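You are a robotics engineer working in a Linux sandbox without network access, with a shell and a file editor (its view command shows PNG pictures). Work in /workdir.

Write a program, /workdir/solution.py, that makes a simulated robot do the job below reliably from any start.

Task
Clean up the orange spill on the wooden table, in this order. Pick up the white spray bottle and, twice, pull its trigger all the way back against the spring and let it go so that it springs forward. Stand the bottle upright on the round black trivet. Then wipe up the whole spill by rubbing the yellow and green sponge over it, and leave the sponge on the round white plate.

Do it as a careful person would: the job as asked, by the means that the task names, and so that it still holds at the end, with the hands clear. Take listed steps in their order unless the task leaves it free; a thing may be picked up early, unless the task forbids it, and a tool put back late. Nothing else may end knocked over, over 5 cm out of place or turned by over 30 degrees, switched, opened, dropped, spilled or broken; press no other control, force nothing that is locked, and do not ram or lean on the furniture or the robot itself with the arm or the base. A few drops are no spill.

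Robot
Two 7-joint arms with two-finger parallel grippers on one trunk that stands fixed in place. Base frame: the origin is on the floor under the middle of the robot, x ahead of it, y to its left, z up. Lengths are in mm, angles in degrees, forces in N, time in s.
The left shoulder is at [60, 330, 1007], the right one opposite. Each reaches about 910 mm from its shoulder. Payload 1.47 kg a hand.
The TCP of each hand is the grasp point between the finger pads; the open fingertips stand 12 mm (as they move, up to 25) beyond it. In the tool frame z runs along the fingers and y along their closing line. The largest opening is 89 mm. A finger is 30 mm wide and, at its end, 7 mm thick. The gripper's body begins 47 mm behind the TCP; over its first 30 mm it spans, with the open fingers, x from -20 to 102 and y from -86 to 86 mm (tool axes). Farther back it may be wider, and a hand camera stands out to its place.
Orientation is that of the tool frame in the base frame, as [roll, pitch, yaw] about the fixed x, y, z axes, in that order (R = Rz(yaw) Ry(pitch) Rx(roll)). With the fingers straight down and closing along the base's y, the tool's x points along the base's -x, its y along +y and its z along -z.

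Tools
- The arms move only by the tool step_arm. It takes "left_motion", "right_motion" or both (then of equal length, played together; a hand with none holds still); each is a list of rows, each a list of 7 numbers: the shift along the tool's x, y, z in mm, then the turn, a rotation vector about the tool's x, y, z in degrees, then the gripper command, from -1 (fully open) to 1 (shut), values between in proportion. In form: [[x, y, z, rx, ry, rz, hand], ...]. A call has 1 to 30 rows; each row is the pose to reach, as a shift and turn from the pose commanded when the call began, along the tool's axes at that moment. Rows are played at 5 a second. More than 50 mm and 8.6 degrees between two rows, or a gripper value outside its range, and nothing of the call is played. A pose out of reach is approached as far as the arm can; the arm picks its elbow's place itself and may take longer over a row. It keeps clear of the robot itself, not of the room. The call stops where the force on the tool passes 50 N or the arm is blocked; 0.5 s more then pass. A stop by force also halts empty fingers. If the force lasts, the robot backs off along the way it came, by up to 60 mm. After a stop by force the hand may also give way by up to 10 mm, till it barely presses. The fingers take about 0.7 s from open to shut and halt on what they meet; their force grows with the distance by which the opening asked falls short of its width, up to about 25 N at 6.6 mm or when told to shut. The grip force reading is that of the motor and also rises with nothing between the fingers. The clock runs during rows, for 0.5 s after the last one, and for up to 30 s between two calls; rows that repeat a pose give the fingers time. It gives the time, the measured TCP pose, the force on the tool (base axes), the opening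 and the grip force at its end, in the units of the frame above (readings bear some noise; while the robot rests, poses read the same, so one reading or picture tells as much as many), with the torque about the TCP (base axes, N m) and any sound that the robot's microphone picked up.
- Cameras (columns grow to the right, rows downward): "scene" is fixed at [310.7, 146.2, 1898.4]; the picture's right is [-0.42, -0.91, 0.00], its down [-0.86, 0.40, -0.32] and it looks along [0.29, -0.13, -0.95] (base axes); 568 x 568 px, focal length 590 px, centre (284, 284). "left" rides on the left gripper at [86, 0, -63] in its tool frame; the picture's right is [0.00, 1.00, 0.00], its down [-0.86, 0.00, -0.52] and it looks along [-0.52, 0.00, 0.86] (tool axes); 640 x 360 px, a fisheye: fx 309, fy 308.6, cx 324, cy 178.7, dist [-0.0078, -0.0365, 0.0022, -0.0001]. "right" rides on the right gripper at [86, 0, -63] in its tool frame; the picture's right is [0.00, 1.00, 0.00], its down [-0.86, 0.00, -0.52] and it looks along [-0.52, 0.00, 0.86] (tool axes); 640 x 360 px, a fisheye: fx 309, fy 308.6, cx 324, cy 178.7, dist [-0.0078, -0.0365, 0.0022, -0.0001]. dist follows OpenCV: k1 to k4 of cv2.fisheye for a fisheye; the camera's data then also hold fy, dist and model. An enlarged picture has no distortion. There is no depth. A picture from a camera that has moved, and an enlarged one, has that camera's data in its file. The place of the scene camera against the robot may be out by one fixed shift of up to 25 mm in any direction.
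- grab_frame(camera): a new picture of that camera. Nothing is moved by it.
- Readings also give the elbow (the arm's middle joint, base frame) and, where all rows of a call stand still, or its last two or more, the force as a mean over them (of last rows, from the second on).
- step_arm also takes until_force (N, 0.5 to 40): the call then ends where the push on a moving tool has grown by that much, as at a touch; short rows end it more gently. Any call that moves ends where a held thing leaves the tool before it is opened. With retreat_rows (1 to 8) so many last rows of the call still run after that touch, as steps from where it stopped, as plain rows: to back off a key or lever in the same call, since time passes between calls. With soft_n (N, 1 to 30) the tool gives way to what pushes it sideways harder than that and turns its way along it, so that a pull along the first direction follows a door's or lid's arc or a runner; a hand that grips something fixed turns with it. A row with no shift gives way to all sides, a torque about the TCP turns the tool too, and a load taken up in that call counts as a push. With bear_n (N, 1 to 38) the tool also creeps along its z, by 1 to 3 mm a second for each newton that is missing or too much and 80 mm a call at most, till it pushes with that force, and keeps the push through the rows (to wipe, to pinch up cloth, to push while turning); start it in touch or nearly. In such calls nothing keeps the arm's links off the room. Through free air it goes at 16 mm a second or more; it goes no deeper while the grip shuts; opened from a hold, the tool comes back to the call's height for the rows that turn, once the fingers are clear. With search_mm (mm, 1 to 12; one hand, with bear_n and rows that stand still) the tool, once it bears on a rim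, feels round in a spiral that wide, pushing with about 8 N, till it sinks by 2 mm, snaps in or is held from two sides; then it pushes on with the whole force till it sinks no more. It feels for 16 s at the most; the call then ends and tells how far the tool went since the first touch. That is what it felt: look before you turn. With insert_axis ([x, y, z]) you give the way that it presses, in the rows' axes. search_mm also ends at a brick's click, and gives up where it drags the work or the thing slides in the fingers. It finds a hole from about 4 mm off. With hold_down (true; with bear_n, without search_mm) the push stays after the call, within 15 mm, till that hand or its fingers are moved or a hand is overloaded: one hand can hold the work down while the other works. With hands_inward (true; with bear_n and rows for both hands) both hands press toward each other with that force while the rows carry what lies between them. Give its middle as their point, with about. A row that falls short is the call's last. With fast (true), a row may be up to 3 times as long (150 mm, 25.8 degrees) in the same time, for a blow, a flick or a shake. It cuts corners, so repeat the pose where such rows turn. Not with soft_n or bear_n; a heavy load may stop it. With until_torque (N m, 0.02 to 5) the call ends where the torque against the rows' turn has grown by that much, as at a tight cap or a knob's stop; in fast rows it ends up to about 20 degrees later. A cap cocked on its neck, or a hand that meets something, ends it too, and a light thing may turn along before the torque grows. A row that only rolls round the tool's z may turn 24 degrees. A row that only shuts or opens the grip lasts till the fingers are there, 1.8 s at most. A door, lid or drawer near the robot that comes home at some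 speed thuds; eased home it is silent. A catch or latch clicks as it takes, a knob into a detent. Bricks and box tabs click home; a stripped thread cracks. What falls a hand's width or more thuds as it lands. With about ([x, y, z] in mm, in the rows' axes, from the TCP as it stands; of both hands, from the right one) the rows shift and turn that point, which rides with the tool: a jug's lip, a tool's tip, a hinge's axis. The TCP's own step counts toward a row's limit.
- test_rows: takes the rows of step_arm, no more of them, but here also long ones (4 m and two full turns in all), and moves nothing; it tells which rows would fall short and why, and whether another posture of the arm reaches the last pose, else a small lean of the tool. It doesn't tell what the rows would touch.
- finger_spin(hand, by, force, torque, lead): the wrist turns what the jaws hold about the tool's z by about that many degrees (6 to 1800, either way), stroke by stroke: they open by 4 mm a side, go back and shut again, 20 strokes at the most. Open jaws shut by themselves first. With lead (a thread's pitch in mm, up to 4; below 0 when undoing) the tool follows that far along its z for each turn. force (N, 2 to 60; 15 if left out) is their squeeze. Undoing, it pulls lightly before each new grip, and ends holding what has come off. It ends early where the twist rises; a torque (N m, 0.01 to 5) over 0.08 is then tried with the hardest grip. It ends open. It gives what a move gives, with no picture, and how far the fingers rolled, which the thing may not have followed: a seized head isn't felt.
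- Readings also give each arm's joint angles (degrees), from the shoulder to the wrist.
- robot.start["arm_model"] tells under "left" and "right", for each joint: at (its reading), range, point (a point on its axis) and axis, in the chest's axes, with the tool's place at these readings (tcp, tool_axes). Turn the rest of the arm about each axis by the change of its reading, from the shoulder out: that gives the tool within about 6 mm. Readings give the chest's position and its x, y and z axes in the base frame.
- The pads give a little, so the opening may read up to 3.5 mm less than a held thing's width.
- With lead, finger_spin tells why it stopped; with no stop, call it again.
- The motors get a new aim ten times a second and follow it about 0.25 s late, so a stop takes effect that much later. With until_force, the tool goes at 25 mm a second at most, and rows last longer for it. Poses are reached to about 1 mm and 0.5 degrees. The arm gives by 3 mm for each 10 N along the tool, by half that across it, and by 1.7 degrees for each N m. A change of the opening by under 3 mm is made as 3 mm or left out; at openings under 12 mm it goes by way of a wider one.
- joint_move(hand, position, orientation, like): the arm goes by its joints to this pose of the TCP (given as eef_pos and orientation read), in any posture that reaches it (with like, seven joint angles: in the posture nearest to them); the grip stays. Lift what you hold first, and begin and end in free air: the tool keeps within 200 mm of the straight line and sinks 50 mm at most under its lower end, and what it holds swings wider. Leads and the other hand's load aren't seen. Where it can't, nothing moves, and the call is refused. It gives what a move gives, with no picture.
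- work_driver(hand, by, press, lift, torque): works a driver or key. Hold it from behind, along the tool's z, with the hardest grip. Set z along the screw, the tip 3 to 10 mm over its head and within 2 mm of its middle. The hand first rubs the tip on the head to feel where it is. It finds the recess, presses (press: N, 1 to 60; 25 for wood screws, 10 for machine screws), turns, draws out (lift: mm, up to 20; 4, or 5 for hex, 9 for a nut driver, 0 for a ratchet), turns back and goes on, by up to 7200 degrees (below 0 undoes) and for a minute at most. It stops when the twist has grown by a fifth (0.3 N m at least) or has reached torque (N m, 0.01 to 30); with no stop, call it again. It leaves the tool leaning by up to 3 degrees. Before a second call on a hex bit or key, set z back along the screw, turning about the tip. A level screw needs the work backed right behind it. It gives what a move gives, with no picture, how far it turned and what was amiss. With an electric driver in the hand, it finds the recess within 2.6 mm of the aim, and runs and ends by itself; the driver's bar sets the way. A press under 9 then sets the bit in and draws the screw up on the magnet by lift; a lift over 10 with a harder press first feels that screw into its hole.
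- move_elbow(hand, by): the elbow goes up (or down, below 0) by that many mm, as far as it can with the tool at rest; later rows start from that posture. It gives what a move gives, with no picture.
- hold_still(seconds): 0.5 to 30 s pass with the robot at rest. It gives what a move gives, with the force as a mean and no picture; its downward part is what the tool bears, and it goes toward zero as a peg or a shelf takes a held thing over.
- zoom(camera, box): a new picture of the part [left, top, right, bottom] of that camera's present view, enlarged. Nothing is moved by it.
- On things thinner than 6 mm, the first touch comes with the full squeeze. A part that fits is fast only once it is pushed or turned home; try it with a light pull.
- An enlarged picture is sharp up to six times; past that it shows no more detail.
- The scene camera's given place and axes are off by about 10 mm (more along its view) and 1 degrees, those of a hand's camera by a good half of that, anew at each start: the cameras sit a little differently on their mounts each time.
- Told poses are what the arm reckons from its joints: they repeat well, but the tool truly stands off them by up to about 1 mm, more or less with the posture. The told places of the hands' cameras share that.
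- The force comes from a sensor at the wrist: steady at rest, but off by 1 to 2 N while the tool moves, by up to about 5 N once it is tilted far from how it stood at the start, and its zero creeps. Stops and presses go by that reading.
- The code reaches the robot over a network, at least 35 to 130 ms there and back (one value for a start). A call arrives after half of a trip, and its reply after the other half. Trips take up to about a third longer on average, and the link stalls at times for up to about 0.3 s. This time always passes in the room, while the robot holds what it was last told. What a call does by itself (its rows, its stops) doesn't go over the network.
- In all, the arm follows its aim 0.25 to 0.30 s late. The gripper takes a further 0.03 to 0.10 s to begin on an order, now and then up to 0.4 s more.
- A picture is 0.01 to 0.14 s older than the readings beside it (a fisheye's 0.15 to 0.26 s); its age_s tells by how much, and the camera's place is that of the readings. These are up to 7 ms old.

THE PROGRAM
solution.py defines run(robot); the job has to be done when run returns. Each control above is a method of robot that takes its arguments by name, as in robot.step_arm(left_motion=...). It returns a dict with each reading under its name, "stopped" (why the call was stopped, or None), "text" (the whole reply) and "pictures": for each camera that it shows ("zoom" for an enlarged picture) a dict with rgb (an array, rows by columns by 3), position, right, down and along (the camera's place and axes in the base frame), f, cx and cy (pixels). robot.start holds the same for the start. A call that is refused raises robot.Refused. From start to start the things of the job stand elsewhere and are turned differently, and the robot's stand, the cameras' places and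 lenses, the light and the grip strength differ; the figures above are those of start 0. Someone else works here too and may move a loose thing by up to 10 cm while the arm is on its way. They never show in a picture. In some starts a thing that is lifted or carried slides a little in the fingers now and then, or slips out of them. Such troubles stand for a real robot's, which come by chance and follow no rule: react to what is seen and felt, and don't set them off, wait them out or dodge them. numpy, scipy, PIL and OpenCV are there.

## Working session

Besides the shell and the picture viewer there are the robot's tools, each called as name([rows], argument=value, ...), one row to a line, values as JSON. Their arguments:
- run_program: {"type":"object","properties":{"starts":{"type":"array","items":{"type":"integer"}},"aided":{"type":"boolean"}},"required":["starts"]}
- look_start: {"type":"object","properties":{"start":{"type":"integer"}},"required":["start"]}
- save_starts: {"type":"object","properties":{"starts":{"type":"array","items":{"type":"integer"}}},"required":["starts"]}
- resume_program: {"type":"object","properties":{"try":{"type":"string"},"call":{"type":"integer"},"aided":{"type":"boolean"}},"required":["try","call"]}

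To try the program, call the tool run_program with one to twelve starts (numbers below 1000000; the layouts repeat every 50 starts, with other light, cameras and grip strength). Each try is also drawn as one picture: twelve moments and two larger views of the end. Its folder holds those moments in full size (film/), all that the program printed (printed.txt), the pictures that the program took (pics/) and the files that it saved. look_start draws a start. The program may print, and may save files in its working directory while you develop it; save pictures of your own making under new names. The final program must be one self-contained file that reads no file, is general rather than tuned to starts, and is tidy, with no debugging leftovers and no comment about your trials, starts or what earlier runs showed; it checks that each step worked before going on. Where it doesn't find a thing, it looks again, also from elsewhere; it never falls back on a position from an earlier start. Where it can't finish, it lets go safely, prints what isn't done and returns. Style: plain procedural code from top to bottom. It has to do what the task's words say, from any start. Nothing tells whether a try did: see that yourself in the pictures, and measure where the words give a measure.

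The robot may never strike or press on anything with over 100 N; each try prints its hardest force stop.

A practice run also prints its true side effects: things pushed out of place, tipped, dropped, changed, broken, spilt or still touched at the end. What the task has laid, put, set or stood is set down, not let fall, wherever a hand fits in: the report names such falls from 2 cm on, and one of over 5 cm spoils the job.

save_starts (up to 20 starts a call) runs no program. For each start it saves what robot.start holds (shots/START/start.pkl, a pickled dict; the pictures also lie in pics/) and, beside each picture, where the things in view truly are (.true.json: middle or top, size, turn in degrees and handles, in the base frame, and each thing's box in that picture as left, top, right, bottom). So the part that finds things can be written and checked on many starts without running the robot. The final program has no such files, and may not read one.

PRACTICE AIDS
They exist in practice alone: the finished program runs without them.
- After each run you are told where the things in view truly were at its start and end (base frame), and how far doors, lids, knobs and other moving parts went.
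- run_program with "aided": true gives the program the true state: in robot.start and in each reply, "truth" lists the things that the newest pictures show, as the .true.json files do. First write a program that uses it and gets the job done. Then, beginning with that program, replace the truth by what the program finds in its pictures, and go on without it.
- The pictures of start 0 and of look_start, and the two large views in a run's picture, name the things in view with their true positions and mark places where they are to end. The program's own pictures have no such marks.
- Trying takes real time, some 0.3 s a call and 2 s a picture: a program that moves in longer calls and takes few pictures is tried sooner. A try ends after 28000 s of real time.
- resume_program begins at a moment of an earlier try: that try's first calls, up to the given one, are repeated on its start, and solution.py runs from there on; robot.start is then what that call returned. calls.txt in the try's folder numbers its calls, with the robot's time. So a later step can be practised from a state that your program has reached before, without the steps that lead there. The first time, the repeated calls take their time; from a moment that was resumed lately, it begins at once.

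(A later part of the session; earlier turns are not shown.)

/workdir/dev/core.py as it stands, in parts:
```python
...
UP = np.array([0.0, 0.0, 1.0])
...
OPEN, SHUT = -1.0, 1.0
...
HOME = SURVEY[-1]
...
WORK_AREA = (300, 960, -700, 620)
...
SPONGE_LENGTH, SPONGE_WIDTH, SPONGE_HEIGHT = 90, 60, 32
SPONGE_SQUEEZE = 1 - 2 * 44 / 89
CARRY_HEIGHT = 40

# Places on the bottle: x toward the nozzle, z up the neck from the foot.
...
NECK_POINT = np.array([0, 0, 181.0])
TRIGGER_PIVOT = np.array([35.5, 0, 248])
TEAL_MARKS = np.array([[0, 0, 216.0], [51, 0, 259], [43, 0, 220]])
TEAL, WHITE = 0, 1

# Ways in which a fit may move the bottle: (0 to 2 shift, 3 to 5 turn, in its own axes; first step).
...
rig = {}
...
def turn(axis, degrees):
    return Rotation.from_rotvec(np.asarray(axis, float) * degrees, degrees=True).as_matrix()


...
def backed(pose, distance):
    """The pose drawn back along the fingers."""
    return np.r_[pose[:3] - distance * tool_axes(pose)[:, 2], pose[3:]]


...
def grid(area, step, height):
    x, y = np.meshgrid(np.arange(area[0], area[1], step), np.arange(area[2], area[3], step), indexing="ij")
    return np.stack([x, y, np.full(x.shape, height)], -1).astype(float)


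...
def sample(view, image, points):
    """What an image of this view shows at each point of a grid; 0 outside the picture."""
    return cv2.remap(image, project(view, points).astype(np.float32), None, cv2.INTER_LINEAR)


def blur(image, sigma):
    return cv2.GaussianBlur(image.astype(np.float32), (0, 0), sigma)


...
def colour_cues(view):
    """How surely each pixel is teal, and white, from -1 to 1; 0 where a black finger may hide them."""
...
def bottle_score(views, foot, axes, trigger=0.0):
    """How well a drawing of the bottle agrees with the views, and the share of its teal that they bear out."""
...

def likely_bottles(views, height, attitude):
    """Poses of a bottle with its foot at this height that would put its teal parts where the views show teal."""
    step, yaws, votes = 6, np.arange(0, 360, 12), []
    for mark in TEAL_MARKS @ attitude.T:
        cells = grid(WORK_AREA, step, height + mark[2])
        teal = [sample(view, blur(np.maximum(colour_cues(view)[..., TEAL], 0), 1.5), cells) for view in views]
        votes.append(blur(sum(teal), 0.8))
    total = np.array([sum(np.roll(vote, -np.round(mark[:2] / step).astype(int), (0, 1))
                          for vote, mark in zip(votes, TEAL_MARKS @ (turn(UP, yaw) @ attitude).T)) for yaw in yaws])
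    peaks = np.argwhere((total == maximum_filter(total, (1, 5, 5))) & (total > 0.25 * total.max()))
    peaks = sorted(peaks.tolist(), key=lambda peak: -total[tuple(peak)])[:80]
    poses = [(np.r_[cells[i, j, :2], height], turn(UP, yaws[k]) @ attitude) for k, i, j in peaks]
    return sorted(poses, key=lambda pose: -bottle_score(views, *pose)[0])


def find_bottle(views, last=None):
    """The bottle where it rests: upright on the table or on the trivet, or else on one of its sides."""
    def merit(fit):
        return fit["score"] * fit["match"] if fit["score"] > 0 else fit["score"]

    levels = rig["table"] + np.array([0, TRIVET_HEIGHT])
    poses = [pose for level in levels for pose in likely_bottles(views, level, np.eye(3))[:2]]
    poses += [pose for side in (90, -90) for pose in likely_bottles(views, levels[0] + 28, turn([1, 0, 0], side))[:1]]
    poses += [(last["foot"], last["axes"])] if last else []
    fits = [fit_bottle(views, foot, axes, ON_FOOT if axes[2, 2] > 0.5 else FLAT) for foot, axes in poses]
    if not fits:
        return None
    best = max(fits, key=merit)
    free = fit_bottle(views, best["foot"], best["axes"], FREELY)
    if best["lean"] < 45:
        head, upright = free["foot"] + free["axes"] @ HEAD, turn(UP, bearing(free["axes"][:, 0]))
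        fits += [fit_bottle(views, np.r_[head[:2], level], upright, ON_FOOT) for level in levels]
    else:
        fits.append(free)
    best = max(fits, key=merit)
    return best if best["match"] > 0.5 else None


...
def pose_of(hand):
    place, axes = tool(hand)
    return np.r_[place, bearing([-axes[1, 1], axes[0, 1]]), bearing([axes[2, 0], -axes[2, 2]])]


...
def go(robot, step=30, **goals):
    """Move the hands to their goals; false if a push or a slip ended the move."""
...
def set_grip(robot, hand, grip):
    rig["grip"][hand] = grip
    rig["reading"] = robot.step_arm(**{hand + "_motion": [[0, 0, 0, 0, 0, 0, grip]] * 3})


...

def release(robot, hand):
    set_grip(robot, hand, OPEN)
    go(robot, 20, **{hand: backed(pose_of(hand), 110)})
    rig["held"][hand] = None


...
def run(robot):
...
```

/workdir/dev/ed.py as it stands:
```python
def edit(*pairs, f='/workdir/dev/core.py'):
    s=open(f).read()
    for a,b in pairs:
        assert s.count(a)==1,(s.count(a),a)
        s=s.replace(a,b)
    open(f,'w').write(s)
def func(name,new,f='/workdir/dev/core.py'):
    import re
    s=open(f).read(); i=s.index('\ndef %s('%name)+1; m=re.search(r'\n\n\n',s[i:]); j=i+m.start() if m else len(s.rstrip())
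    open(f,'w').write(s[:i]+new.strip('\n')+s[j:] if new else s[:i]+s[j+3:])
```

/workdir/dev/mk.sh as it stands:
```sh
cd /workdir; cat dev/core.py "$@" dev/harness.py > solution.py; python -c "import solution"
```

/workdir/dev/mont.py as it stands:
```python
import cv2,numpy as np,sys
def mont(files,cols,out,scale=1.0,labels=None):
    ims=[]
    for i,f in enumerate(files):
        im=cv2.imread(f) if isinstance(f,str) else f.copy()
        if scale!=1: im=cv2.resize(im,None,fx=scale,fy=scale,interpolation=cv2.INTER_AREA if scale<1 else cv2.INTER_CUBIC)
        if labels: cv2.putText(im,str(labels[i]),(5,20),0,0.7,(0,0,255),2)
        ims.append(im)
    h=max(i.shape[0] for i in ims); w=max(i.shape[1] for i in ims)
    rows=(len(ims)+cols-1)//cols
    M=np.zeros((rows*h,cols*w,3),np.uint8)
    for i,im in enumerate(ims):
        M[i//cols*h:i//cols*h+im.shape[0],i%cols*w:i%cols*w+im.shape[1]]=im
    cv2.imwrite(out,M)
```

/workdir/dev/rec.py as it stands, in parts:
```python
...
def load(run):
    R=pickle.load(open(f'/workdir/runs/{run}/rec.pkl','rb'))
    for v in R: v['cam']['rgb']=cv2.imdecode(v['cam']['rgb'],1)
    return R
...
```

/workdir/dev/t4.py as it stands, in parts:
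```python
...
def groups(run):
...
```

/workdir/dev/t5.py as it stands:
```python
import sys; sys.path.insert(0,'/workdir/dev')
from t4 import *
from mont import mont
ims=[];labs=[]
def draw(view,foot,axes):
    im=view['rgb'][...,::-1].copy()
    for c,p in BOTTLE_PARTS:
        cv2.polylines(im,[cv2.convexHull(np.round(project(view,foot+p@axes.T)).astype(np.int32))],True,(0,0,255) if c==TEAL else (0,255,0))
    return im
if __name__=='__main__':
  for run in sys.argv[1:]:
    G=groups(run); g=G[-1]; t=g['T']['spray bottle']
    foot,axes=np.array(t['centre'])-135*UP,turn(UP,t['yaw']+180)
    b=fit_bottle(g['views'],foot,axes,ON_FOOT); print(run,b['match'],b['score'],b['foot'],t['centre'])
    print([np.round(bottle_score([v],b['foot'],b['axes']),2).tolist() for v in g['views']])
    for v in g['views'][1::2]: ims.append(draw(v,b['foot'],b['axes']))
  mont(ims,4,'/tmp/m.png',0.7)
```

run_program(starts=[200,201,203,204,205,206,207,208,209,213], aided=true)

```text
start 200: the program ran to its end; ended at 79 s after 60 calls; force stops 0; side effects: spray tipped; sponge was laid on the spill, not wiped over it; picture: runs/019_start200/film.png
truly, at the start (base frame, mm): spray bottle middle [624.0, -77.0, 995.0], turned 61.0 degrees; spray bottle trigger middle [606.0, -109.0, 1085.0], turned to -0.0 degrees (shut 0.0, open 20.0); trivet middle [552.0, -294.0, 869.0], turned -72.0 degrees; sponge middle [495.0, 216.0, 876.0]; side plate middle [714.0, 286.0, 870.0], turned 14.0 degrees
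truly, at the end (base frame, mm): spray bottle middle [708.0, -244.0, 887.0], turned 37.0 degrees; spray bottle trigger middle [733.0, -338.0, 885.0], turned to -0.0 degrees (shut 0.0, open 20.0); trivet middle [552.0, -294.0, 869.0], turned -72.0 degrees; sponge middle [495.0, 216.0, 876.0]; side plate middle [714.0, 286.0, 870.0], turned 14.0 degrees
truly, parts that move: spray bottle trigger turns from 0 (shut) to 20 (open) degrees: -0 at the start, -0 to -0 on the way, -0 at the end
toppled

start 201: the program ran to its end; ended at 80 s after 60 calls; force stops 0; side effects: spray tipped; sponge was laid on the spill, not wiped over it; picture: runs/019_start201/film.png
truly, at the start (base frame, mm): spray bottle middle [677.0, -125.0, 995.0], turned 94.0 degrees; spray bottle trigger middle [680.0, -161.0, 1085.0], turned to -0.0 degrees (shut 0.0, open 20.0); trivet middle [566.0, -298.0, 869.0], turned -82.0 degrees; sponge middle [500.0, -67.0, 876.0]; side plate middle [705.0, 188.0, 870.0], turned 75.0 degrees
truly, at the end (base frame, mm): spray bottle middle [563.0, -29.0, 887.0], turned 43.0 degrees; spray bottle trigger middle [475.0, 11.0, 885.0], turned to -0.0 degrees (shut 0.0, open 20.0); trivet middle [566.0, -298.0, 869.0], turned -82.0 degrees; sponge middle [495.0, -66.0, 876.0]; side plate middle [705.0, 188.0, 870.0], turned 75.0 degrees
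truly, parts that move: spray bottle trigger turns from 0 (shut) to 20 (open) degrees: -0 at the start, -0 to -0 on the way, -0 at the end
toppled

start 203: the program ran to its end; ended at 102 s after 81 calls; force stops 0; side effects: spray tipped; sponge was laid on the spill, not wiped over it; picture: runs/019_start203/film.png
truly, at the start (base frame, mm): spray bottle middle [502.0, -54.0, 995.0], turned 173.0 degrees; spray bottle trigger middle [539.0, -59.0, 1085.0], turned to -0.0 degrees (shut 0.0, open 20.0); trivet middle [580.0, -384.0, 869.0], turned 80.0 degrees; sponge middle [456.0, 225.0, 876.0]; side plate middle [658.0, 360.0, 870.0], turned 111.0 degrees
truly, at the end (base frame, mm): spray bottle middle [721.0, -322.0, 888.0], turned -141.0 degrees; spray bottle trigger middle [807.0, -369.0, 888.0], turned to -0.0 degrees (shut 0.0, open 20.0); trivet middle [580.0, -383.0, 869.0], turned 80.0 degrees; sponge middle [456.0, 225.0, 876.0]; side plate middle [658.0, 360.0, 870.0], turned 111.0 degrees
truly, parts that move: spray bottle trigger turns from 0 (shut) to 20 (open) degrees: -0 at the start, -0 to -0 on the way, -0 at the end
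toppled

start 204: the program ran to its end; ended at 78 s after 60 calls; force stops 0; side effects: spray tipped; sponge was laid on the spill, not wiped over it; picture: runs/019_start204/film.png
truly, at the start (base frame, mm): spray bottle middle [648.0, -71.0, 995.0], turned -140.0 degrees; spray bottle trigger middle [676.0, -47.0, 1085.0], turned to -0.0 degrees (shut 0.0, open 20.0); trivet middle [515.0, -335.0, 869.0], turned 113.0 degrees; sponge middle [511.0, -43.0, 876.0]; side plate middle [654.0, 255.0, 870.0], turned -98.0 degrees
truly, at the end (base frame, mm): spray bottle middle [548.0, 19.0, 897.0], turned -136.0 degrees; spray bottle trigger middle [508.0, 105.0, 877.0], turned to -0.0 degrees (shut 0.0, open 20.0); trivet middle [515.0, -335.0, 869.0], turned 113.0 degrees; sponge middle [518.0, -34.0, 887.0]; side plate middle [654.0, 255.0, 870.0], turned -98.0 degrees
truly, parts that move: spray bottle trigger turns from 0 (shut) to 20 (open) degrees: -0 at the start, -0 to -0 on the way, -0 at the end
toppled

start 205: the program ran to its end; ended at 83 s after 60 calls; force stops 0; side effects: spray tipped; sponge was laid on the spill, not wiped over it; picture: runs/019_start205/film.png
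truly, at the start (base frame, mm): spray bottle middle [529.0, 8.0, 995.0], turned 164.0 degrees; spray bottle trigger middle [565.0, -2.0, 1085.0], turned to -0.0 degrees (shut 0.0, open 20.0); trivet middle [722.0, -336.0, 869.0], turned 101.0 degrees; sponge middle [493.0, 132.0, 876.0]; side plate middle [528.0, 407.0, 870.0], turned 108.0 degrees
truly, at the end (base frame, mm): spray bottle middle [601.0, -386.0, 889.0], turned -157.0 degrees; spray bottle trigger middle [671.0, -454.0, 893.0], turned to -0.0 degrees (shut 0.0, open 20.0); trivet middle [719.0, -338.0, 869.0], turned 103.0 degrees; sponge middle [493.0, 132.0, 876.0]; side plate middle [528.0, 407.0, 870.0], turned 108.0 degrees
truly, parts that move: spray bottle trigger turns from 0 (shut) to 20 (open) degrees: -0 at the start, -0 to -0 on the way, -0 at the end
toppled

start 206: the program ran to its end; ended at 79 s after 60 calls; force stops 0; side effects: spray tipped; sponge was laid on the spill, not wiped over it; picture: runs/019_start206/film.png
truly, at the start (base frame, mm): spray bottle middle [530.0, -186.0, 995.0], turned -20.0 degrees; spray bottle trigger middle [495.0, -174.0, 1085.0], turned to -0.0 degrees (shut 0.0, open 20.0); trivet middle [568.0, -480.0, 869.0], turned 22.0 degrees; sponge middle [447.0, 48.0, 876.0]; side plate middle [631.0, 264.0, 870.0], turned -73.0 degrees
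truly, at the end (base frame, mm): spray bottle middle [693.0, -424.0, 887.0], turned 31.0 degrees; spray bottle trigger middle [708.0, -520.0, 885.0], turned to -0.0 degrees (shut 0.0, open 20.0); trivet middle [567.0, -480.0, 869.0], turned 22.0 degrees; sponge middle [447.0, 48.0, 876.0]; side plate middle [631.0, 264.0, 870.0], turned -73.0 degrees
truly, parts that move: spray bottle trigger turns from 0 (shut) to 20 (open) degrees: -0 at the start, -0 to -0 on the way, -0 at the end
toppled

start 207: the program ran to its end; ended at 76 s after 60 calls; force stops 0; side effects: sponge was laid on the spill, not wiped over it; picture: runs/019_start207/film.png
truly, at the start (base frame, mm): spray bottle middle [506.0, -104.0, 995.0], turned -25.0 degrees; spray bottle trigger middle [472.0, -89.0, 1085.0], turned to -0.0 degrees (shut 0.0, open 20.0); trivet middle [522.0, -309.0, 869.0], turned -45.0 degrees; sponge middle [514.0, 54.0, 876.0]; side plate middle [602.0, 358.0, 870.0], turned 120.0 degrees
truly, at the end (base frame, mm): spray bottle middle [512.0, -132.0, 995.0], turned 19.0 degrees; spray bottle trigger middle [478.0, -144.0, 1085.0], turned to -0.0 degrees (shut 0.0, open 20.0); trivet middle [522.0, -309.0, 869.0], turned -45.0 degrees; sponge middle [514.0, 54.0, 876.0]; side plate middle [602.0, 358.0, 870.0], turned 120.0 degrees
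truly, parts that move: spray bottle trigger turns from 0 (shut) to 20 (open) degrees: -0 at the start, -0 to -0 on the way, -0 at the end
toppled

start 208: the program ran to its end; ended at 82 s after 60 calls; force stops 0; side effects: spray tipped; sponge was laid on the spill, not wiped over it; picture: runs/019_start208/film.png
truly, at the start (base frame, mm): spray bottle middle [558.0, -75.0, 995.0], turned 58.0 degrees; spray bottle trigger middle [539.0, -106.0, 1085.0], turned to -0.0 degrees (shut 0.0, open 20.0); trivet middle [578.0, -292.0, 869.0], turned 104.0 degrees; sponge middle [443.0, 105.0, 876.0]; side plate middle [595.0, 345.0, 870.0], turned -126.0 degrees
truly, at the end (base frame, mm): spray bottle middle [518.0, 31.0, 895.0], turned 14.0 degrees; spray bottle trigger middle [461.0, 110.0, 901.0], turned to -0.0 degrees (shut 0.0, open 20.0); trivet middle [578.0, -292.0, 869.0], turned 104.0 degrees; sponge middle [441.0, 114.0, 876.0]; side plate middle [595.0, 345.0, 870.0], turned -126.0 degrees
truly, parts that move: spray bottle trigger turns from 0 (shut) to 20 (open) degrees: -0 at the start, -0 to -0 on the way, -0 at the end
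toppled

start 209: the program ran to its end; ended at 86 s after 60 calls; force stops 0; side effects: spray tipped; sponge was laid on the spill, not wiped over it; picture: runs/019_start209/film.png
truly, at the start (base frame, mm): spray bottle middle [500.0, -132.0, 995.0], turned -99.0 degrees; spray bottle trigger middle [506.0, -95.0, 1085.0], turned to -0.0 degrees (shut 0.0, open 20.0); trivet middle [504.0, -412.0, 869.0], turned 110.0 degrees; sponge middle [482.0, 60.0, 876.0]; side plate middle [599.0, 282.0, 870.0], turned -131.0 degrees
truly, at the end (base frame, mm): spray bottle middle [591.0, -304.0, 888.0], turned -158.0 degrees; spray bottle trigger middle [659.0, -374.0, 884.0], turned to -0.0 degrees (shut 0.0, open 20.0); trivet middle [502.0, -416.0, 869.0], turned 110.0 degrees; sponge middle [482.0, 60.0, 876.0]; side plate middle [599.0, 282.0, 870.0], turned -131.0 degrees
truly, parts that move: spray bottle trigger turns from 0 (shut) to 20 (open) degrees: -0 at the start, -0 to -0 on the way, -0 at the end; hot plate dial turns from 0 (shut) to -240 (open) degrees: -0 at the start, -0 to -0 on the way, -0 at the end
toppled

start 213: the program ran to its end; ended at 82 s after 60 calls; force stops 0; side effects: spray tipped; sponge was laid on the spill, not wiped over it; picture: runs/019_start213/film.png
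truly, at the start (base frame, mm): spray bottle middle [627.0, -192.0, 995.0], turned -145.0 degrees; spray bottle trigger middle [657.0, -171.0, 1085.0], turned to -0.0 degrees (shut 0.0, open 20.0); trivet middle [617.0, -470.0, 869.0], turned -165.0 degrees; sponge middle [507.0, 50.0, 876.0]; side plate middle [705.0, 249.0, 870.0], turned -98.0 degrees
truly, at the end (base frame, mm): spray bottle middle [657.0, -464.0, 905.0], turned -165.0 degrees; spray bottle trigger middle [716.0, -542.0, 903.0], turned to -0.0 degrees (shut 0.0, open 20.0); trivet middle [617.0, -470.0, 869.0], turned -165.0 degrees; sponge middle [507.0, 50.0, 876.0]; side plate middle [705.0, 249.0, 870.0], turned -98.0 degrees
truly, parts that move: spray bottle trigger turns from 0 (shut) to 20 (open) degrees: -0 at the start, -0 to -0 on the way, -0 at the end
toppled
```

```bash
cd /workdir && cat > dev/l2.py <<'EOF'
import sys; sys.path.insert(0,'/workdir/dev')
from t5 import *
def true_neck(T):
    b,t=T['spray bottle'],T['spray bottle trigger']; c=np.array(b['centre']); n=turn(UP,b['yaw']+180)[:,0]
    up=np.array(t['centre'])-c-37*n; up/=np.linalg.norm(up); return c+46*up-2*n,up
def one(run):
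    G=groups(run); out=[]
    for g in G[-2:]:
        neck,up=true_neck(g['T']); t0=time.time(); b=find_bottle(g['views'])
        if b is None: out.append((run+' None',g['views'][-1]['rgb'][...,::-1])); continue
        e=b['foot']+b['axes']@NECK_POINT-neck
        v=max(g['views'],key=lambda v:bottle_score([v],b['foot'],b['axes'])[0])
        out.append(('%s n%d err %s ang %.0f lean %.0f m %.2f s %.0f t %.1f'%(run[9:],len(g['views']),e.round(),np.degrees(np.arccos(up@b['axes'][:,2])),b['lean'],b['match'],b['score'],time.time()-t0),draw(v,b['foot'],b['axes'])))
    return out
if __name__=='__main__':
    runs=['016_start162','016_start167']+sorted(os.path.basename(p) for p in glob.glob('runs/019_*') if '207' not in p)
    R=Pool(2).map(one,runs)
    for r in R: print(' | '.join(x[0] for x in r))
    mont([r[1][1] for r in R],3,'/tmp/m.png',0.8,[r[4:] for r in runs])
EOF
python dev/l2.py
```

```text
162 n2 err [-1. -2.  6.] ang 3 lean 94 m 0.79 s 1131 t 0.8 | 162 n8 err [-69. 136.  18.] ang 92 lean 97 m 0.56 s 2175 t 2.6
167 n2 err [-1. -1.  2.] ang 0 lean 92 m 0.81 s 1655 t 0.8 | 167 n8 err [-1.  1.  3.] ang 1 lean 91 m 0.79 s 5127 t 2.7
200 n2 err [ 2. -2.  3.] ang 4 lean 95 m 0.82 s 1809 t 0.7 | 200 n8 err [ 3. -1.  3.] ang 1 lean 92 m 0.73 s 3732 t 2.6
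201 n2 err [-1. -0.  0.] ang 2 lean 93 m 0.80 s 2038 t 0.8 | 201 n8 err [-1.  1.  1.] ang 0 lean 91 m 0.79 s 5813 t 2.8
203 n2 err [-1. -3.  2.] ang 1 lean 91 m 0.85 s 1525 t 0.7 | 203 n8 err [-2. -3.  1.] ang 1 lean 91 m 0.79 s 2818 t 2.7
204 n2 err [-2.  3. 13.] ang 11 lean 92 m 0.83 s 2245 t 0.8 | 204 n8 err [-1.  4. 13.] ang 12 lean 91 m 0.83 s 6133 t 3.2
205 n2 err [-93.  92.   9.] ang 148 lean 84 m 0.69 s 1270 t 0.8 | 205 n8 err [-2. -0.  3.] ang 4 lean 92 m 0.64 s 2477 t 2.7
206 n2 err [ 1. -2.  6.] ang 2 lean 92 m 0.81 s 1668 t 0.7 | 206 n8 err [ 1. -1.  4.] ang 2 lean 93 m 0.69 s 2012 t 2.5
208 n2 err [-1. -1.  1.] ang 4 lean 90 m 0.84 s 2451 t 0.8 | 208 n8 err [-1. -0.  1.] ang 3 lean 89 m 0.82 s 6436 t 2.7
209 n2 err [-1. -3.  5.] ang 1 lean 93 m 0.88 s 1620 t 0.8 | 209 n8 err [-0. -1.  4.] ang 0 lean 92 m 0.81 s 3646 t 2.7
213 n2 err [-0. -4.  2.] ang 3 lean 94 m 0.78 s 1525 t 0.8 | 213 n8 err [ 1. -6.  2.] ang 1 lean 92 m 0.62 s 1402 t 2.5
```

```bash
cd /workdir && python - <<'EOF'
import sys; sys.path.insert(0,'dev')
from ed import *
edit(("TEAL_MARKS = np.array([[0, 0, 216.0], [51, 0, 259], [43, 0, 220]])\n",
"TEAL_MARKS = np.array([[0, 0, 216.0], [51, 0, 259], [43, 0, 220]])\nPLAIN_MARKS = np.array([[0, 0, 257.0], [25, 0, 259], [-25, 0, 250], [0, 0, 185]])\n"))
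func('likely_bottles','''
def likely_bottles(views, height, attitude, plain=()):
    """Poses with the foot at this height that put the teal marks on teal in the views, and the plain ones off it."""
    step, yaws, total = 6, np.arange(0, 360, 12), 0
    teal = [blur(np.maximum(colour_cues(view)[..., TEAL], 0), 1.5) for view in views]
    for k, mark in enumerate(np.array([*TEAL_MARKS, *plain]) @ attitude.T):
        cells = grid(WORK_AREA, step, height + mark[2])
        vote = blur(sum(sample(view, image, cells) for view, image in zip(views, teal)), 0.8)
        votes = np.array([np.roll(vote, -np.round(turn(UP, yaw)[:2] @ mark / step).astype(int), (0, 1)) for yaw in yaws])
        total = total + (votes if k < len(TEAL_MARKS) else -2 * votes)
    peaks = np.argwhere((total == maximum_filter(total, (1, 5, 5))) & (total > 0.25 * total.max()))
    peaks = sorted(peaks.tolist(), key=lambda peak: -total[tuple(peak)])[:80]
    poses = [(np.r_[cells[i, j, :2], height], turn(UP, yaws[k]) @ attitude) for k, i, j in peaks]
    return sorted(poses, key=lambda pose: -bottle_score(views, *pose)[0])
''')
edit(('''    poses += [pose for side in (90, -90) for pose in likely_bottles(views, levels[0] + 28, turn([1, 0, 0], side))[:1]]
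''','''    for side in (90, -90):
        poses += likely_bottles(views, levels[0] + 28, turn([1, 0, 0], side), PLAIN_MARKS)[:2]
'''))
EOF
python dev/l2.py
```

```text
162 n2 err [-1. -2.  9.] ang 7 lean 98 m 0.81 s 1136 t 0.9 | 162 n8 err [-2. -3.  3.] ang 1 lean 92 m 0.74 s 2096 t 2.9
167 n2 err [-1. -1.  2.] ang 1 lean 91 m 0.81 s 1644 t 0.9 | 167 n8 err [-0.  1.  2.] ang 0 lean 91 m 0.80 s 5137 t 3.0
200 n2 err [ 2. -2.  1.] ang 3 lean 94 m 0.82 s 1813 t 0.9 | 200 n8 err [ 3. -1.  3.] ang 1 lean 92 m 0.73 s 3732 t 3.1
201 n2 err [-1. -0.  0.] ang 2 lean 93 m 0.80 s 2038 t 0.9 | 201 n8 err [-2.  1.  1.] ang 0 lean 91 m 0.78 s 5788 t 3.3
203 n2 err [-1. -3.  2.] ang 1 lean 91 m 0.85 s 1525 t 0.9 | 203 n8 err [-2. -3.  1.] ang 1 lean 91 m 0.79 s 2818 t 3.2
204 n2 err [-1.  4. 12.] ang 11 lean 92 m 0.84 s 2264 t 1.0 | 204 n8 err [-1.  4. 13.] ang 12 lean 91 m 0.83 s 6133 t 3.5
205 n2 err [-1. -1.  2.] ang 6 lean 94 m 0.63 s 1403 t 0.9 | 205 n8 err [-3.  0.  4.] ang 4 lean 92 m 0.64 s 2475 t 3.0
206 n2 err [ 1. -1.  5.] ang 1 lean 92 m 0.81 s 1667 t 0.8 | 206 n8 err [ 1. -0.  4.] ang 1 lean 92 m 0.69 s 2009 t 2.8
208 n2 err [-1. -1.  2.] ang 5 lean 91 m 0.84 s 2441 t 0.9 | 208 n8 err [-1. -0.  1.] ang 3 lean 89 m 0.82 s 6436 t 3.2
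209 n2 err [-1. -3.  5.] ang 0 lean 93 m 0.88 s 1623 t 0.9 | 209 n8 err [-0. -1.  4.] ang 0 lean 92 m 0.81 s 3646 t 3.3
213 n2 err [-0. -5.  3.] ang 1 lean 92 m 0.81 s 1541 t 1.0 | 213 n8 err [-1. -4.  2.] ang 2 lean 93 m 0.61 s 1407 t 2.8
```

```bash
cd /workdir && grep 'FAKE TOPPLED' runs/019_*/log.txt; cat > dev/x_raise.py <<'EOF'

# ======== test: only stand the bottle up
def dev_run(robot):
    def stop(robot, bottle): raise KeyError
    globals()["pick_up_bottle"] = stop
    try: real_run(robot)
    except KeyError: print("upright")
real_run = run
EOF
sh dev/mk.sh dev/x_raise.py
```

```text
runs/019_start200/log.txt:FAKE TOPPLED call 40
runs/019_start201/log.txt:FAKE TOPPLED call 40
runs/019_start203/log.txt:FAKE TOPPLED call 61
runs/019_start204/log.txt:FAKE TOPPLED call 40
runs/019_start205/log.txt:FAKE TOPPLED call 40
runs/019_start206/log.txt:FAKE TOPPLED call 40
runs/019_start207/log.txt:FAKE TOPPLED call 40
runs/019_start208/log.txt:FAKE TOPPLED call 40
runs/019_start209/log.txt:FAKE TOPPLED call 40
runs/019_start213/log.txt:FAKE TOPPLED call 40
```

resume_program(try="016_start162", call=66, aided=true)

```text
start 162: the program ran to its end; ended at 179 s after 60 calls; force stops 0; side effects: spray is still touched; spray trigger is still touched; sponge was laid on the spill, not wiped over it; picture: runs/020_start162/film.png
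truly, at the start (base frame, mm): spray bottle middle [562.0, -162.0, 995.0], turned -94.0 degrees; spray bottle trigger middle [564.0, -125.0, 1085.0], turned to -0.0 degrees (shut 0.0, open 20.0); trivet middle [760.0, -384.0, 869.0], turned 172.0 degrees; sponge middle [523.0, 106.0, 876.0]; side plate middle [542.0, 303.0, 870.0], turned 22.0 degrees
truly, at the end (base frame, mm): spray bottle middle [401.0, -239.0, 1167.0], turned -61.0 degrees; spray bottle trigger middle [395.0, -213.0, 1260.0], turned to -0.0 degrees (shut 0.0, open 20.0); trivet middle [839.0, -438.0, 869.0], turned 170.0 degrees; sponge middle [523.0, 106.0, 876.0]; side plate middle [542.0, 303.0, 870.0], turned 22.0 degrees
truly, parts that move: spray bottle trigger turns from 0 (shut) to 20 (open) degrees: -0 at the start, -0 to -0 on the way, -0 at the end
upright
```

resume_program(try="019_start201", call=43, aided=true)

```text
start 201: the program ran to its end; ended at 170 s after 77 calls; force stops 0; side effects: spray tipped; spray on the floor; spray was dropped, not set down; sponge was laid on the spill, not wiped over it; picture: runs/021_start201/film.png
truly, at the start (base frame, mm): spray bottle middle [677.0, -125.0, 995.0], turned 94.0 degrees; spray bottle trigger middle [680.0, -161.0, 1085.0], turned to -0.0 degrees (shut 0.0, open 20.0); trivet middle [566.0, -298.0, 869.0], turned -82.0 degrees; sponge middle [500.0, -67.0, 876.0]; side plate middle [705.0, 188.0, 870.0], turned 75.0 degrees
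truly, at the end (base frame, mm): spray bottle middle [216.0, -196.0, 28.0], turned 129.0 degrees; spray bottle trigger middle [168.0, -281.0, 28.0], turned to -0.0 degrees (shut 0.0, open 20.0); trivet middle [566.0, -299.0, 869.0], turned -81.0 degrees; sponge middle [483.0, -68.0, 876.0]; side plate middle [705.0, 188.0, 870.0], turned 75.0 degrees
truly, parts that move: spray bottle trigger turns from 0 (shut) to 20 (open) degrees: -0 at the start, -0 to -0 on the way, -0 at the end
upright
```

```bash
cd /workdir && grep -A16 '> raise_bottle' runs/020_start162/log.txt | cut -c1-220;  grep -A16 '> raise_bottle' runs/021_start201/log.txt | cut -c1-220; ls runs/020_start162/film runs/020_start162/pics | head -60
```

```text
> raise_bottle call 37
   .38 t143 s r [621, -468, 1070, -76, 90] j[-48, 28, 49, 72, -21, 89, 75] F[0.2, -0.1, 0.4] gap 88.8/0.1  
   .42 t146 s r [622, -467, 956, -77, 90] j[-51, 30, 48, 90, -23, 72, 78] F[0.2, -0.1, 0.5] gap 88.8/0.1  
   .46 t150 s r [622, -467, 886, -78, 90] j[-50, 33, 45, 96, -25, 62, 80] F[0.4, -0.1, 0.6] gap 88.8/0.1  
   .47 t152 s r [622, -467, 886, -78, 90] j[-50, 33, 45, 96, -25, 62, 80] F[0.3, -0.4, 0.7] gap 39.5/28.2  
   .48 t158 s r [627, -378, 1018, -63, 40] j[-30, 10, 43, 111, -64, 65, 107] F[2.2, -1.2, -2.6] gap 31.2/25.2  
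   .49 t163 s r [561, -274, 1052, -30, 0] j[-24, -14, 49, 145, -111, 59, 145] F[2.0, 1.6, 5.4] gap 30.8/24.1  
    .50 t164 s r [562, -273, 1052, -30, 0] j[-24, -14, 49, 145, -112, 60, 145] F[0.1, -0.4, 0.6] gap 30.8/24.0 STOP stopped in row 3 (right hand): the force on the tool changed by as much as was asked; the  
 < lower True  
   .51 t166 s r [562, -274, 1052, -30, 0] j[-24, -14, 49, 145, -112, 60, 145] F[-0.3, -2.8, -1.4] gap 88.8/0.0  
   .52 t168 s r [467, -219, 1051, -30, 0] j[-9, -30, 52, 154, -90, 60, 139] F[0.7, -1.7, -3.5] gap 88.8/0.1  
   .53 t170 s r [467, -221, 1248, -30, 0] j[-2, -43, 31, 139, -78, 49, 103] F[0.1, -1.0, -8.8] gap 88.8/0.1  
   .54 t171 s r [467, -218, 1250, -30, 0] j[-2, -43, 32, 139, -78, 50, 103] F[0.2, -1.4, -8.6] gap 88.8/0.0  
   .55 t174 s r [440, -260, 1249, 35, 27] j[63, -72, -36, 139, -41, 43, 7] F[-1.0, 0.1, -8.2] gap 88.5/0.0  
   .56 t176 j r [441, -260, 1248, 35, 27] j[4, -50, -4, 139, 42, 44, -54] F[-1.5, -0.6, -8.4] gap 88.5/0.1  
< raise_bottle None  
< find_bottle bottle(foot [247.1  85.5 860.8] yaw -158 lean 0.0 m 0.85 s 761)  truth [401.0, -239.0, 1167.0] 119.0 8 
> raise_bottle call 37
   .38 t115 s r [531, 8, 1067, 132, 90] j[30, 22, 7, 72, -2, 86, -95] F[-0.1, -0.3, 0.4] gap 88.8/0.0  
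   .42 t118 s r [534, 6, 953, 133, 90] j[29, 22, 8, 90, -3, 68, -96] F[-0.1, -0.2, 0.2] gap 88.8/0.2  
   .46 t123 s r [534, 7, 886, 133, 90] j[29, 26, 8, 96, -4, 58, -95] F[0.2, 0.5, 4.7] gap 89.2/0.4  
   .47 t125 s r [533, 7, 884, 133, 90] j[29, 26, 8, 97, -4, 58, -95] F[-2.0, 1.8, 2.6] gap 38.4/24.7  
   .48 t132 s r [626, -34, 1015, 109, 41] j[2, 36, 14, 72, 42, 82, -105] F[0.5, 0.3, -3.3] gap 30.8/24.8  
   .49 t137 s r [645, -149, 1052, 53, -1] j[-17, 10, 20, 124, 118, 61, -143] F[2.3, -3.1, 8.2] gap 30.8/24.6  
    .50 t138 s r [646, -150, 1052, 53, -1] j[-17, 10, 20, 124, 118, 61, -143] F[-0.2, -1.1, 1.3] gap 30.8/24.6 STOP stopped in row 3 (right hand): the force on the tool changed by as much as was asked; the  
 < lower True  
   .51 t140 s r [645, -150, 1052, 53, -1] j[-17, 10, 19, 124, 118, 61, -143] F[0.5, -1.6, -1.6] gap 88.8/0.0  
   .52 t142 s r [579, -237, 1050, 53, -1] j[-25, -1, 12, 138, 109, 74, -140] F[0.9, 0.3, -5.0] gap 88.3/0.0  
   .53 t144 s r [581, -238, 1248, 53, -1] j[-24, -16, 10, 124, 101, 69, -109] F[0.1, -0.8, -8.0] gap 88.8/0.1  
   .54 t144 s r [579, -237, 1250, 53, -1] j[-24, -16, 10, 124, 101, 69, -109] F[-0.1, -0.6, -7.8] gap 88.8/0.0  
   .55 t146 s r [440, -261, 1249, 35, 28] j[-34, -52, 13, 135, 67, 67, -69] F[0.1, -0.4, -7.8] gap 88.0/0.1  
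< raise_bottle None  
< find_bottle bottle(foot [ 383.3 -172.   876.9] yaw -86 lean 0.0 m 0.59 s 657)  truth [408.0, -241.0, 1167.0] 130.0 10 
< find_trivet None  truth [566.0, -299.0, 869.0] 99.0 0 score 0.22/0.27
runs/020_start162/film:
00_88s.png
01_93s.png
02_99s.png
03_106s.png
04_119s.png
05_128s.png
06_135s.png
07_143s.png
08_150s.png
09_163s.png
10_174s.png
11_179s.png

runs/020_start162/pics:
091_left.json
091_left.png
092_right.json
092_right.png
095_left.json
095_left.png
096_right.json
096_right.png
100_left.json
100_left.png
101_right.json
101_right.png
104_left.json
104_left.png
105_right.json
105_right.png
110_left.json
110_left.png
111_right.json
111_right.png
115_left.json
115_left.png
116_right.json
116_right.png
119_left.json
119_left.png
120_right.json
120_right.png
124_left.json
124_left.png
125_right.json
125_right.png
129_left.json
129_left.png
130_right.json
130_right.png
133_left.json
133_left.png
134_right.json
134_right.png
150_left.json
150_left.png
151_right.json
151_right.png
```

View /workdir/runs/020_start162/film.png

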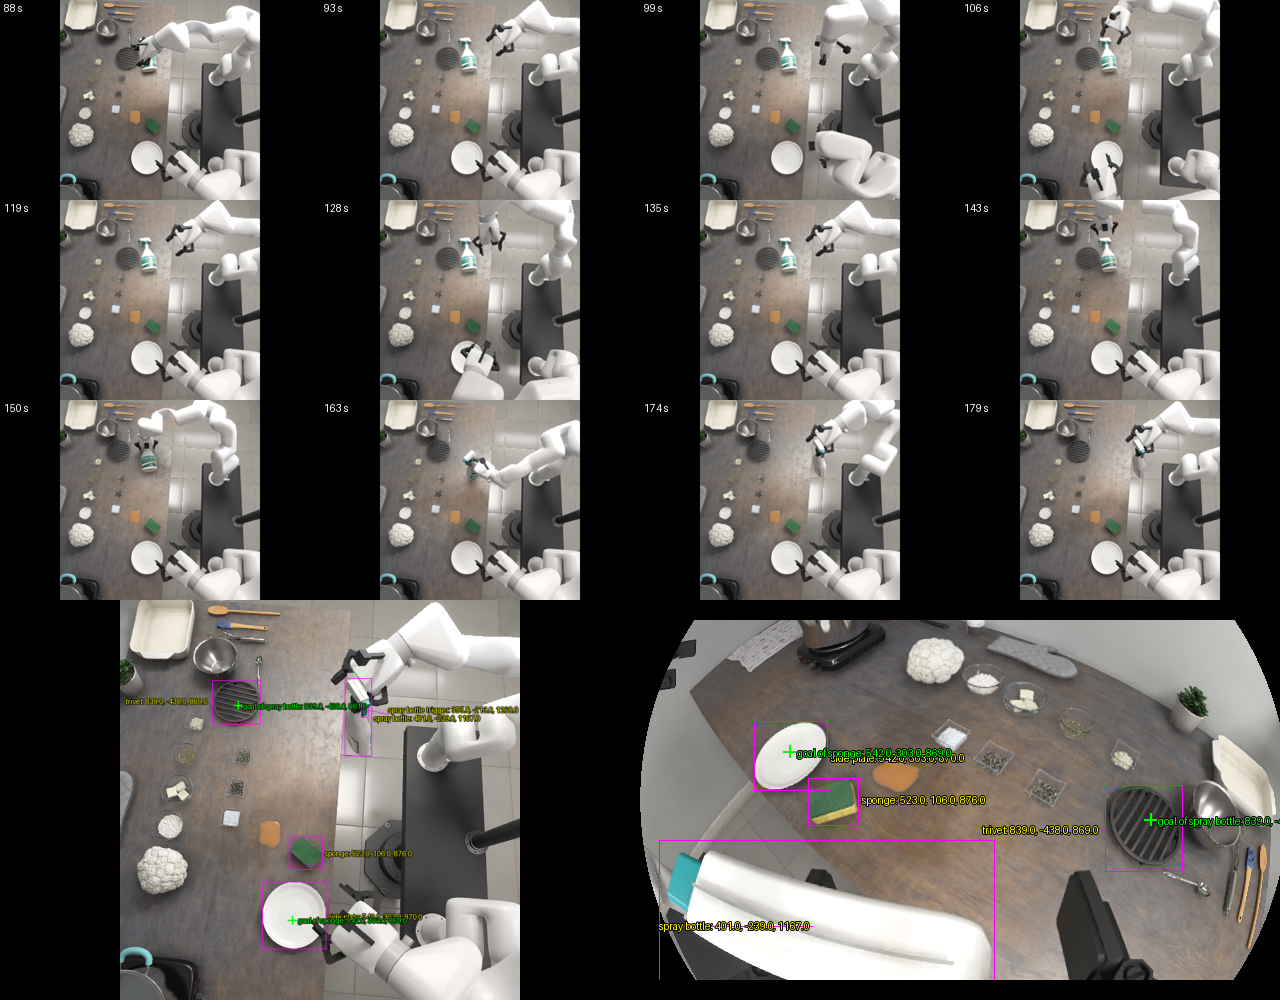

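```bash
cd /workdir && python - <<'EOF'
import sys; sys.path.insert(0,'/workdir/dev')
from t5 import *
G=groups('020_start162')
for g in G: print(g['call'],g['tag'],g['v'][0]['r']['t'],g['T']['trivet']['centre'],g['T']['trivet']['yaw'],g['v'][0]['r']['right_eef_pos'])
mont(['runs/020_start162/film/07_143s.png','runs/020_start162/film/08_150s.png'],2,'/tmp/m.png',1.0)
EOF
cat runs/020_start162/printed.txt | tail -5; ls runs/020_start162
```

```text
7 survey 100.3 [761.0, -384.0, 869.0] 172.0 [380.9, -219.7, 1249.8]
24 survey 125.0 [761.0, -384.0, 869.0] 172.0 [379.9, -220.0, 1249.9]
40 raise_bottle 143.8 [761.0, -384.0, 869.0] 172.0 [620.7, -468.3, 1069.8]
44 raise_bottle 146.6 [761.0, -384.0, 869.0] 172.0 [621.7, -467.0, 956.1]
58 spray 177.1 [839.0, -438.0, 869.0] 170.0 [440.4, -259.8, 1248.4]
upright
cal.pkl
calls.txt
film
film.png
log.txt
pics
printed.txt
rec.pkl
solution.py
```

View /tmp/m.png

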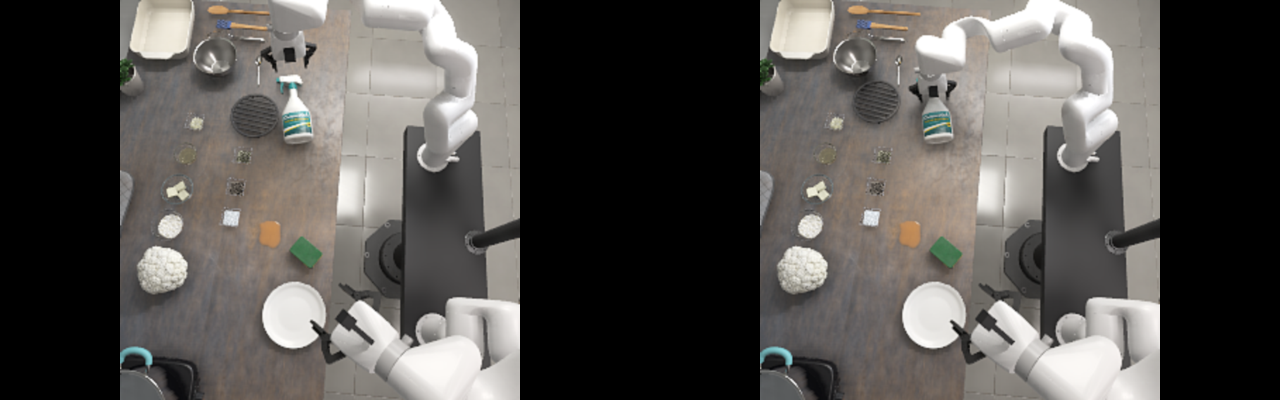

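```bash
cd /workdir && python - <<'EOF'
import pickle,glob,numpy as np,os
n=0
for p in sorted(glob.glob('runs/*/rec.pkl')):
    R=pickle.load(open(p,'rb')); first={}; ev=set(); n+=1; seen=set()
    for v in R:
        seen.add(v['tag'])
        for t in v.get('truth') or []:
            k=t['name']
            if k not in('trivet','side plate','sponge','spray bottle'): continue
            if k=='spray bottle' and seen&{'pull_trigger','put_bottle_back','fake_pull'}: continue
            if k=='sponge' and 'rub' in seen: continue
            c=np.array(t['centre']); d=np.linalg.norm((c-first.setdefault(k,c))[:2])
            if d>12 and not any(e[0]==k for e in ev): ev.add((k,v['tag'],round(d)))
    if ev and int(p[5:8])>=9: print(p.split('/')[1],ev)
print(n)
EOF
python - <<'EOF'
import sys; sys.path.insert(0,'/workdir/dev')
from ed import *
edit(('''def release(robot, hand):
    set_grip(robot, hand, OPEN)
    go(robot, 20, **{hand: backed(pose_of(hand), 110)})
''','''def release(robot, hand, grip=OPEN):
    set_grip(robot, hand, grip)
    go(robot, 20, **{hand: backed(pose_of(hand), 110)})
    rig["grip"][hand] = OPEN
'''),
('''    release(robot, hand)
    go(robot, **{hand: np.r_[pose_of(hand)[:2], HOME[2]''','''    release(robot, hand, NECK_CLEARANCE)
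    go(robot, **{hand: np.r_[pose_of(hand)[:2], HOME[2]'''),
("SPONGE_SQUEEZE = 1 - 2 * 44 / 89\n","SPONGE_SQUEEZE = 1 - 2 * 44 / 89\nNECK_CLEARANCE = 1 - 2 * 46 / 89\n"))
EOF
sh dev/mk.sh dev/x_raise.py
```

```text
016_start166 {('sponge', 'put_sponge_back', 47)}
016_start168 {('sponge', 'put_sponge_back', 48)}
017_start162 {('trivet', 'spray', 17), ('spray bottle', 'spray', 21)}
019_start203 {('spray bottle', 'spray', 13)}
020_start162 {('spray bottle', 'spray', 282), ('trivet', 'spray', 95)}
021_start201 {('sponge', 'spray', 12), ('spray bottle', 'spray', 263)}
89
```

resume_program(try="016_start162", call=66, aided=true)

```text
start 162: the program ran to its end; ended at 179 s after 59 calls; force stops 0; side effects: spray was dropped, not set down; sponge was laid on the spill, not wiped over it; picture: runs/022_start162/film.png
truly, at the start (base frame, mm): spray bottle middle [562.0, -162.0, 995.0], turned -94.0 degrees; spray bottle trigger middle [564.0, -125.0, 1085.0], turned to -0.0 degrees (shut 0.0, open 20.0); trivet middle [760.0, -384.0, 869.0], turned 172.0 degrees; sponge middle [523.0, 106.0, 876.0]; side plate middle [542.0, 303.0, 870.0], turned 22.0 degrees
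truly, at the end (base frame, mm): spray bottle middle [556.0, -260.0, 995.0], turned -125.0 degrees; spray bottle trigger middle [577.0, -230.0, 1085.0], turned to -0.0 degrees (shut 0.0, open 20.0); trivet middle [839.0, -438.0, 869.0], turned 170.0 degrees; sponge middle [523.0, 106.0, 876.0]; side plate middle [542.0, 303.0, 870.0], turned 22.0 degrees
truly, parts that move: spray bottle trigger turns from 0 (shut) to 20 (open) degrees: -0 at the start, -0 to -0 on the way, -0 at the end
upright
```

resume_program(try="019_start201", call=43, aided=true)

```text
start 201: the program ran to its end; ended at 149 s after 58 calls; force stops 0; side effects: sponge was laid on the spill, not wiped over it; picture: runs/023_start201/film.png
truly, at the start (base frame, mm): spray bottle middle [677.0, -125.0, 995.0], turned 94.0 degrees; spray bottle trigger middle [680.0, -161.0, 1085.0], turned to -0.0 degrees (shut 0.0, open 20.0); trivet middle [566.0, -298.0, 869.0], turned -82.0 degrees; sponge middle [500.0, -67.0, 876.0]; side plate middle [705.0, 188.0, 870.0], turned 75.0 degrees
truly, at the end (base frame, mm): spray bottle middle [625.0, -169.0, 995.0], turned -54.0 degrees; spray bottle trigger middle [603.0, -140.0, 1085.0], turned to -0.0 degrees (shut 0.0, open 20.0); trivet middle [566.0, -298.0, 869.0], turned -82.0 degrees; sponge middle [487.0, -63.0, 876.0]; side plate middle [705.0, 188.0, 870.0], turned 75.0 degrees
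truly, parts that move: spray bottle trigger turns from 0 (shut) to 20 (open) degrees: -0 at the start, -0 to -0 on the way, -0 at the end
upright
```

```bash
cd /workdir && sh dev/mk.sh; grep -A14 '> raise_bottle' runs/022_start162/log.txt | cut -c1-200
```

```text
> raise_bottle call 37
   .38 t143 s r [620, -466, 1073, -77, 90] j[-47, 27, 48, 72, -20, 89, 75] F[0.2, 0.1, 1.0] gap 88.8/0.3  
   .42 t146 s r [622, -466, 957, -77, 90] j[-50, 29, 47, 90, -22, 71, 78] F[-0.1, 0.3, 0.7] gap 88.8/0.1  
   .46 t151 s r [622, -466, 886, -77, 90] j[-49, 32, 44, 96, -24, 62, 79] F[0.2, -0.3, 0.4] gap 88.8/0.1  
   .47 t153 s r [622, -466, 887, -78, 90] j[-50, 33, 45, 96, -26, 62, 80] F[0.0, -0.1, 0.4] gap 40.5/27.7  
   .48 t159 s r [627, -377, 1019, -63, 41] j[-28, 10, 42, 110, -63, 65, 106] F[1.6, -2.1, -1.8] gap 31.2/24.7  
   .49 t164 s r [562, -273, 1052, -30, -1] j[-23, -13, 48, 145, -112, 60, 145] F[1.4, 1.7, 6.8] gap 31.2/23.5  
    .50 t165 s r [562, -272, 1052, -30, -1] j[-23, -13, 48, 145, -112, 60, 145] F[0.3, -0.3, 0.6] gap 30.8/23.7 STOP stopped in row 3 (right hand): the force on the tool changed by as much as was aske
 < lower True  
   .51 t167 s r [562, -272, 1052, -30, -1] j[-23, -13, 48, 145, -112, 60, 145] F[0.4, -1.5, -0.6] gap 45.5/0.2  
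   .52 t169 s r [467, -218, 1051, -30, -1] j[-8, -29, 52, 154, -90, 60, 140] F[0.2, -1.3, -0.6] gap 45.5/0.1  
   .53 t171 s r [468, -218, 1251, -30, -1] j[-1, -43, 31, 139, -78, 50, 104] F[-0.1, -1.5, -0.6] gap 88.8/0.0  
   .54 t173 s r [440, -259, 1250, 35, 28] j[63, -70, -35, 138, -40, 44, 6] F[-1.2, -0.5, -0.3] gap 88.8/0.0  
   .55 t176 j r [440, -260, 1250, 35, 28] j[4, -50, -5, 138, 42, 45, -54] F[-1.4, -0.7, -0.5] gap 88.8/0.0  
< raise_bottle None  
```

resume_program(try="016_start162", call=66, aided=true)

```text
start 162: the program ran to its end; ended at 317 s after 159 calls; force stops 0; side effects: none; picture: runs/024_start162/film.png
truly, at the start (base frame, mm): spray bottle middle [562.0, -162.0, 995.0], turned -94.0 degrees; spray bottle trigger middle [564.0, -125.0, 1085.0], turned to -0.0 degrees (shut 0.0, open 20.0); trivet middle [760.0, -384.0, 869.0], turned 172.0 degrees; sponge middle [523.0, 106.0, 876.0]; side plate middle [542.0, 303.0, 870.0], turned 22.0 degrees
truly, at the end (base frame, mm): spray bottle middle [844.0, -442.0, 1013.0], turned -179.0 degrees; spray bottle trigger middle [881.0, -441.0, 1103.0], turned to -0.0 degrees (shut 0.0, open 20.0); trivet middle [839.0, -438.0, 869.0], turned 170.0 degrees; sponge middle [543.0, 302.0, 882.0]; side plate middle [542.0, 303.0, 870.0], turned 22.0 degrees
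truly, parts that move: spray bottle trigger turns from 0 (shut) to 20 (open) degrees: -0 at the start, -0 to 20 on the way, -0 at the end; hot plate dial turns from 0 (shut) to -240 (open) degrees: -0 at the start, -0 to -0 on the way, -0 at the end
Done: two pulls, bottle on the trivet, spill wiped up, sponge on the plate.
```

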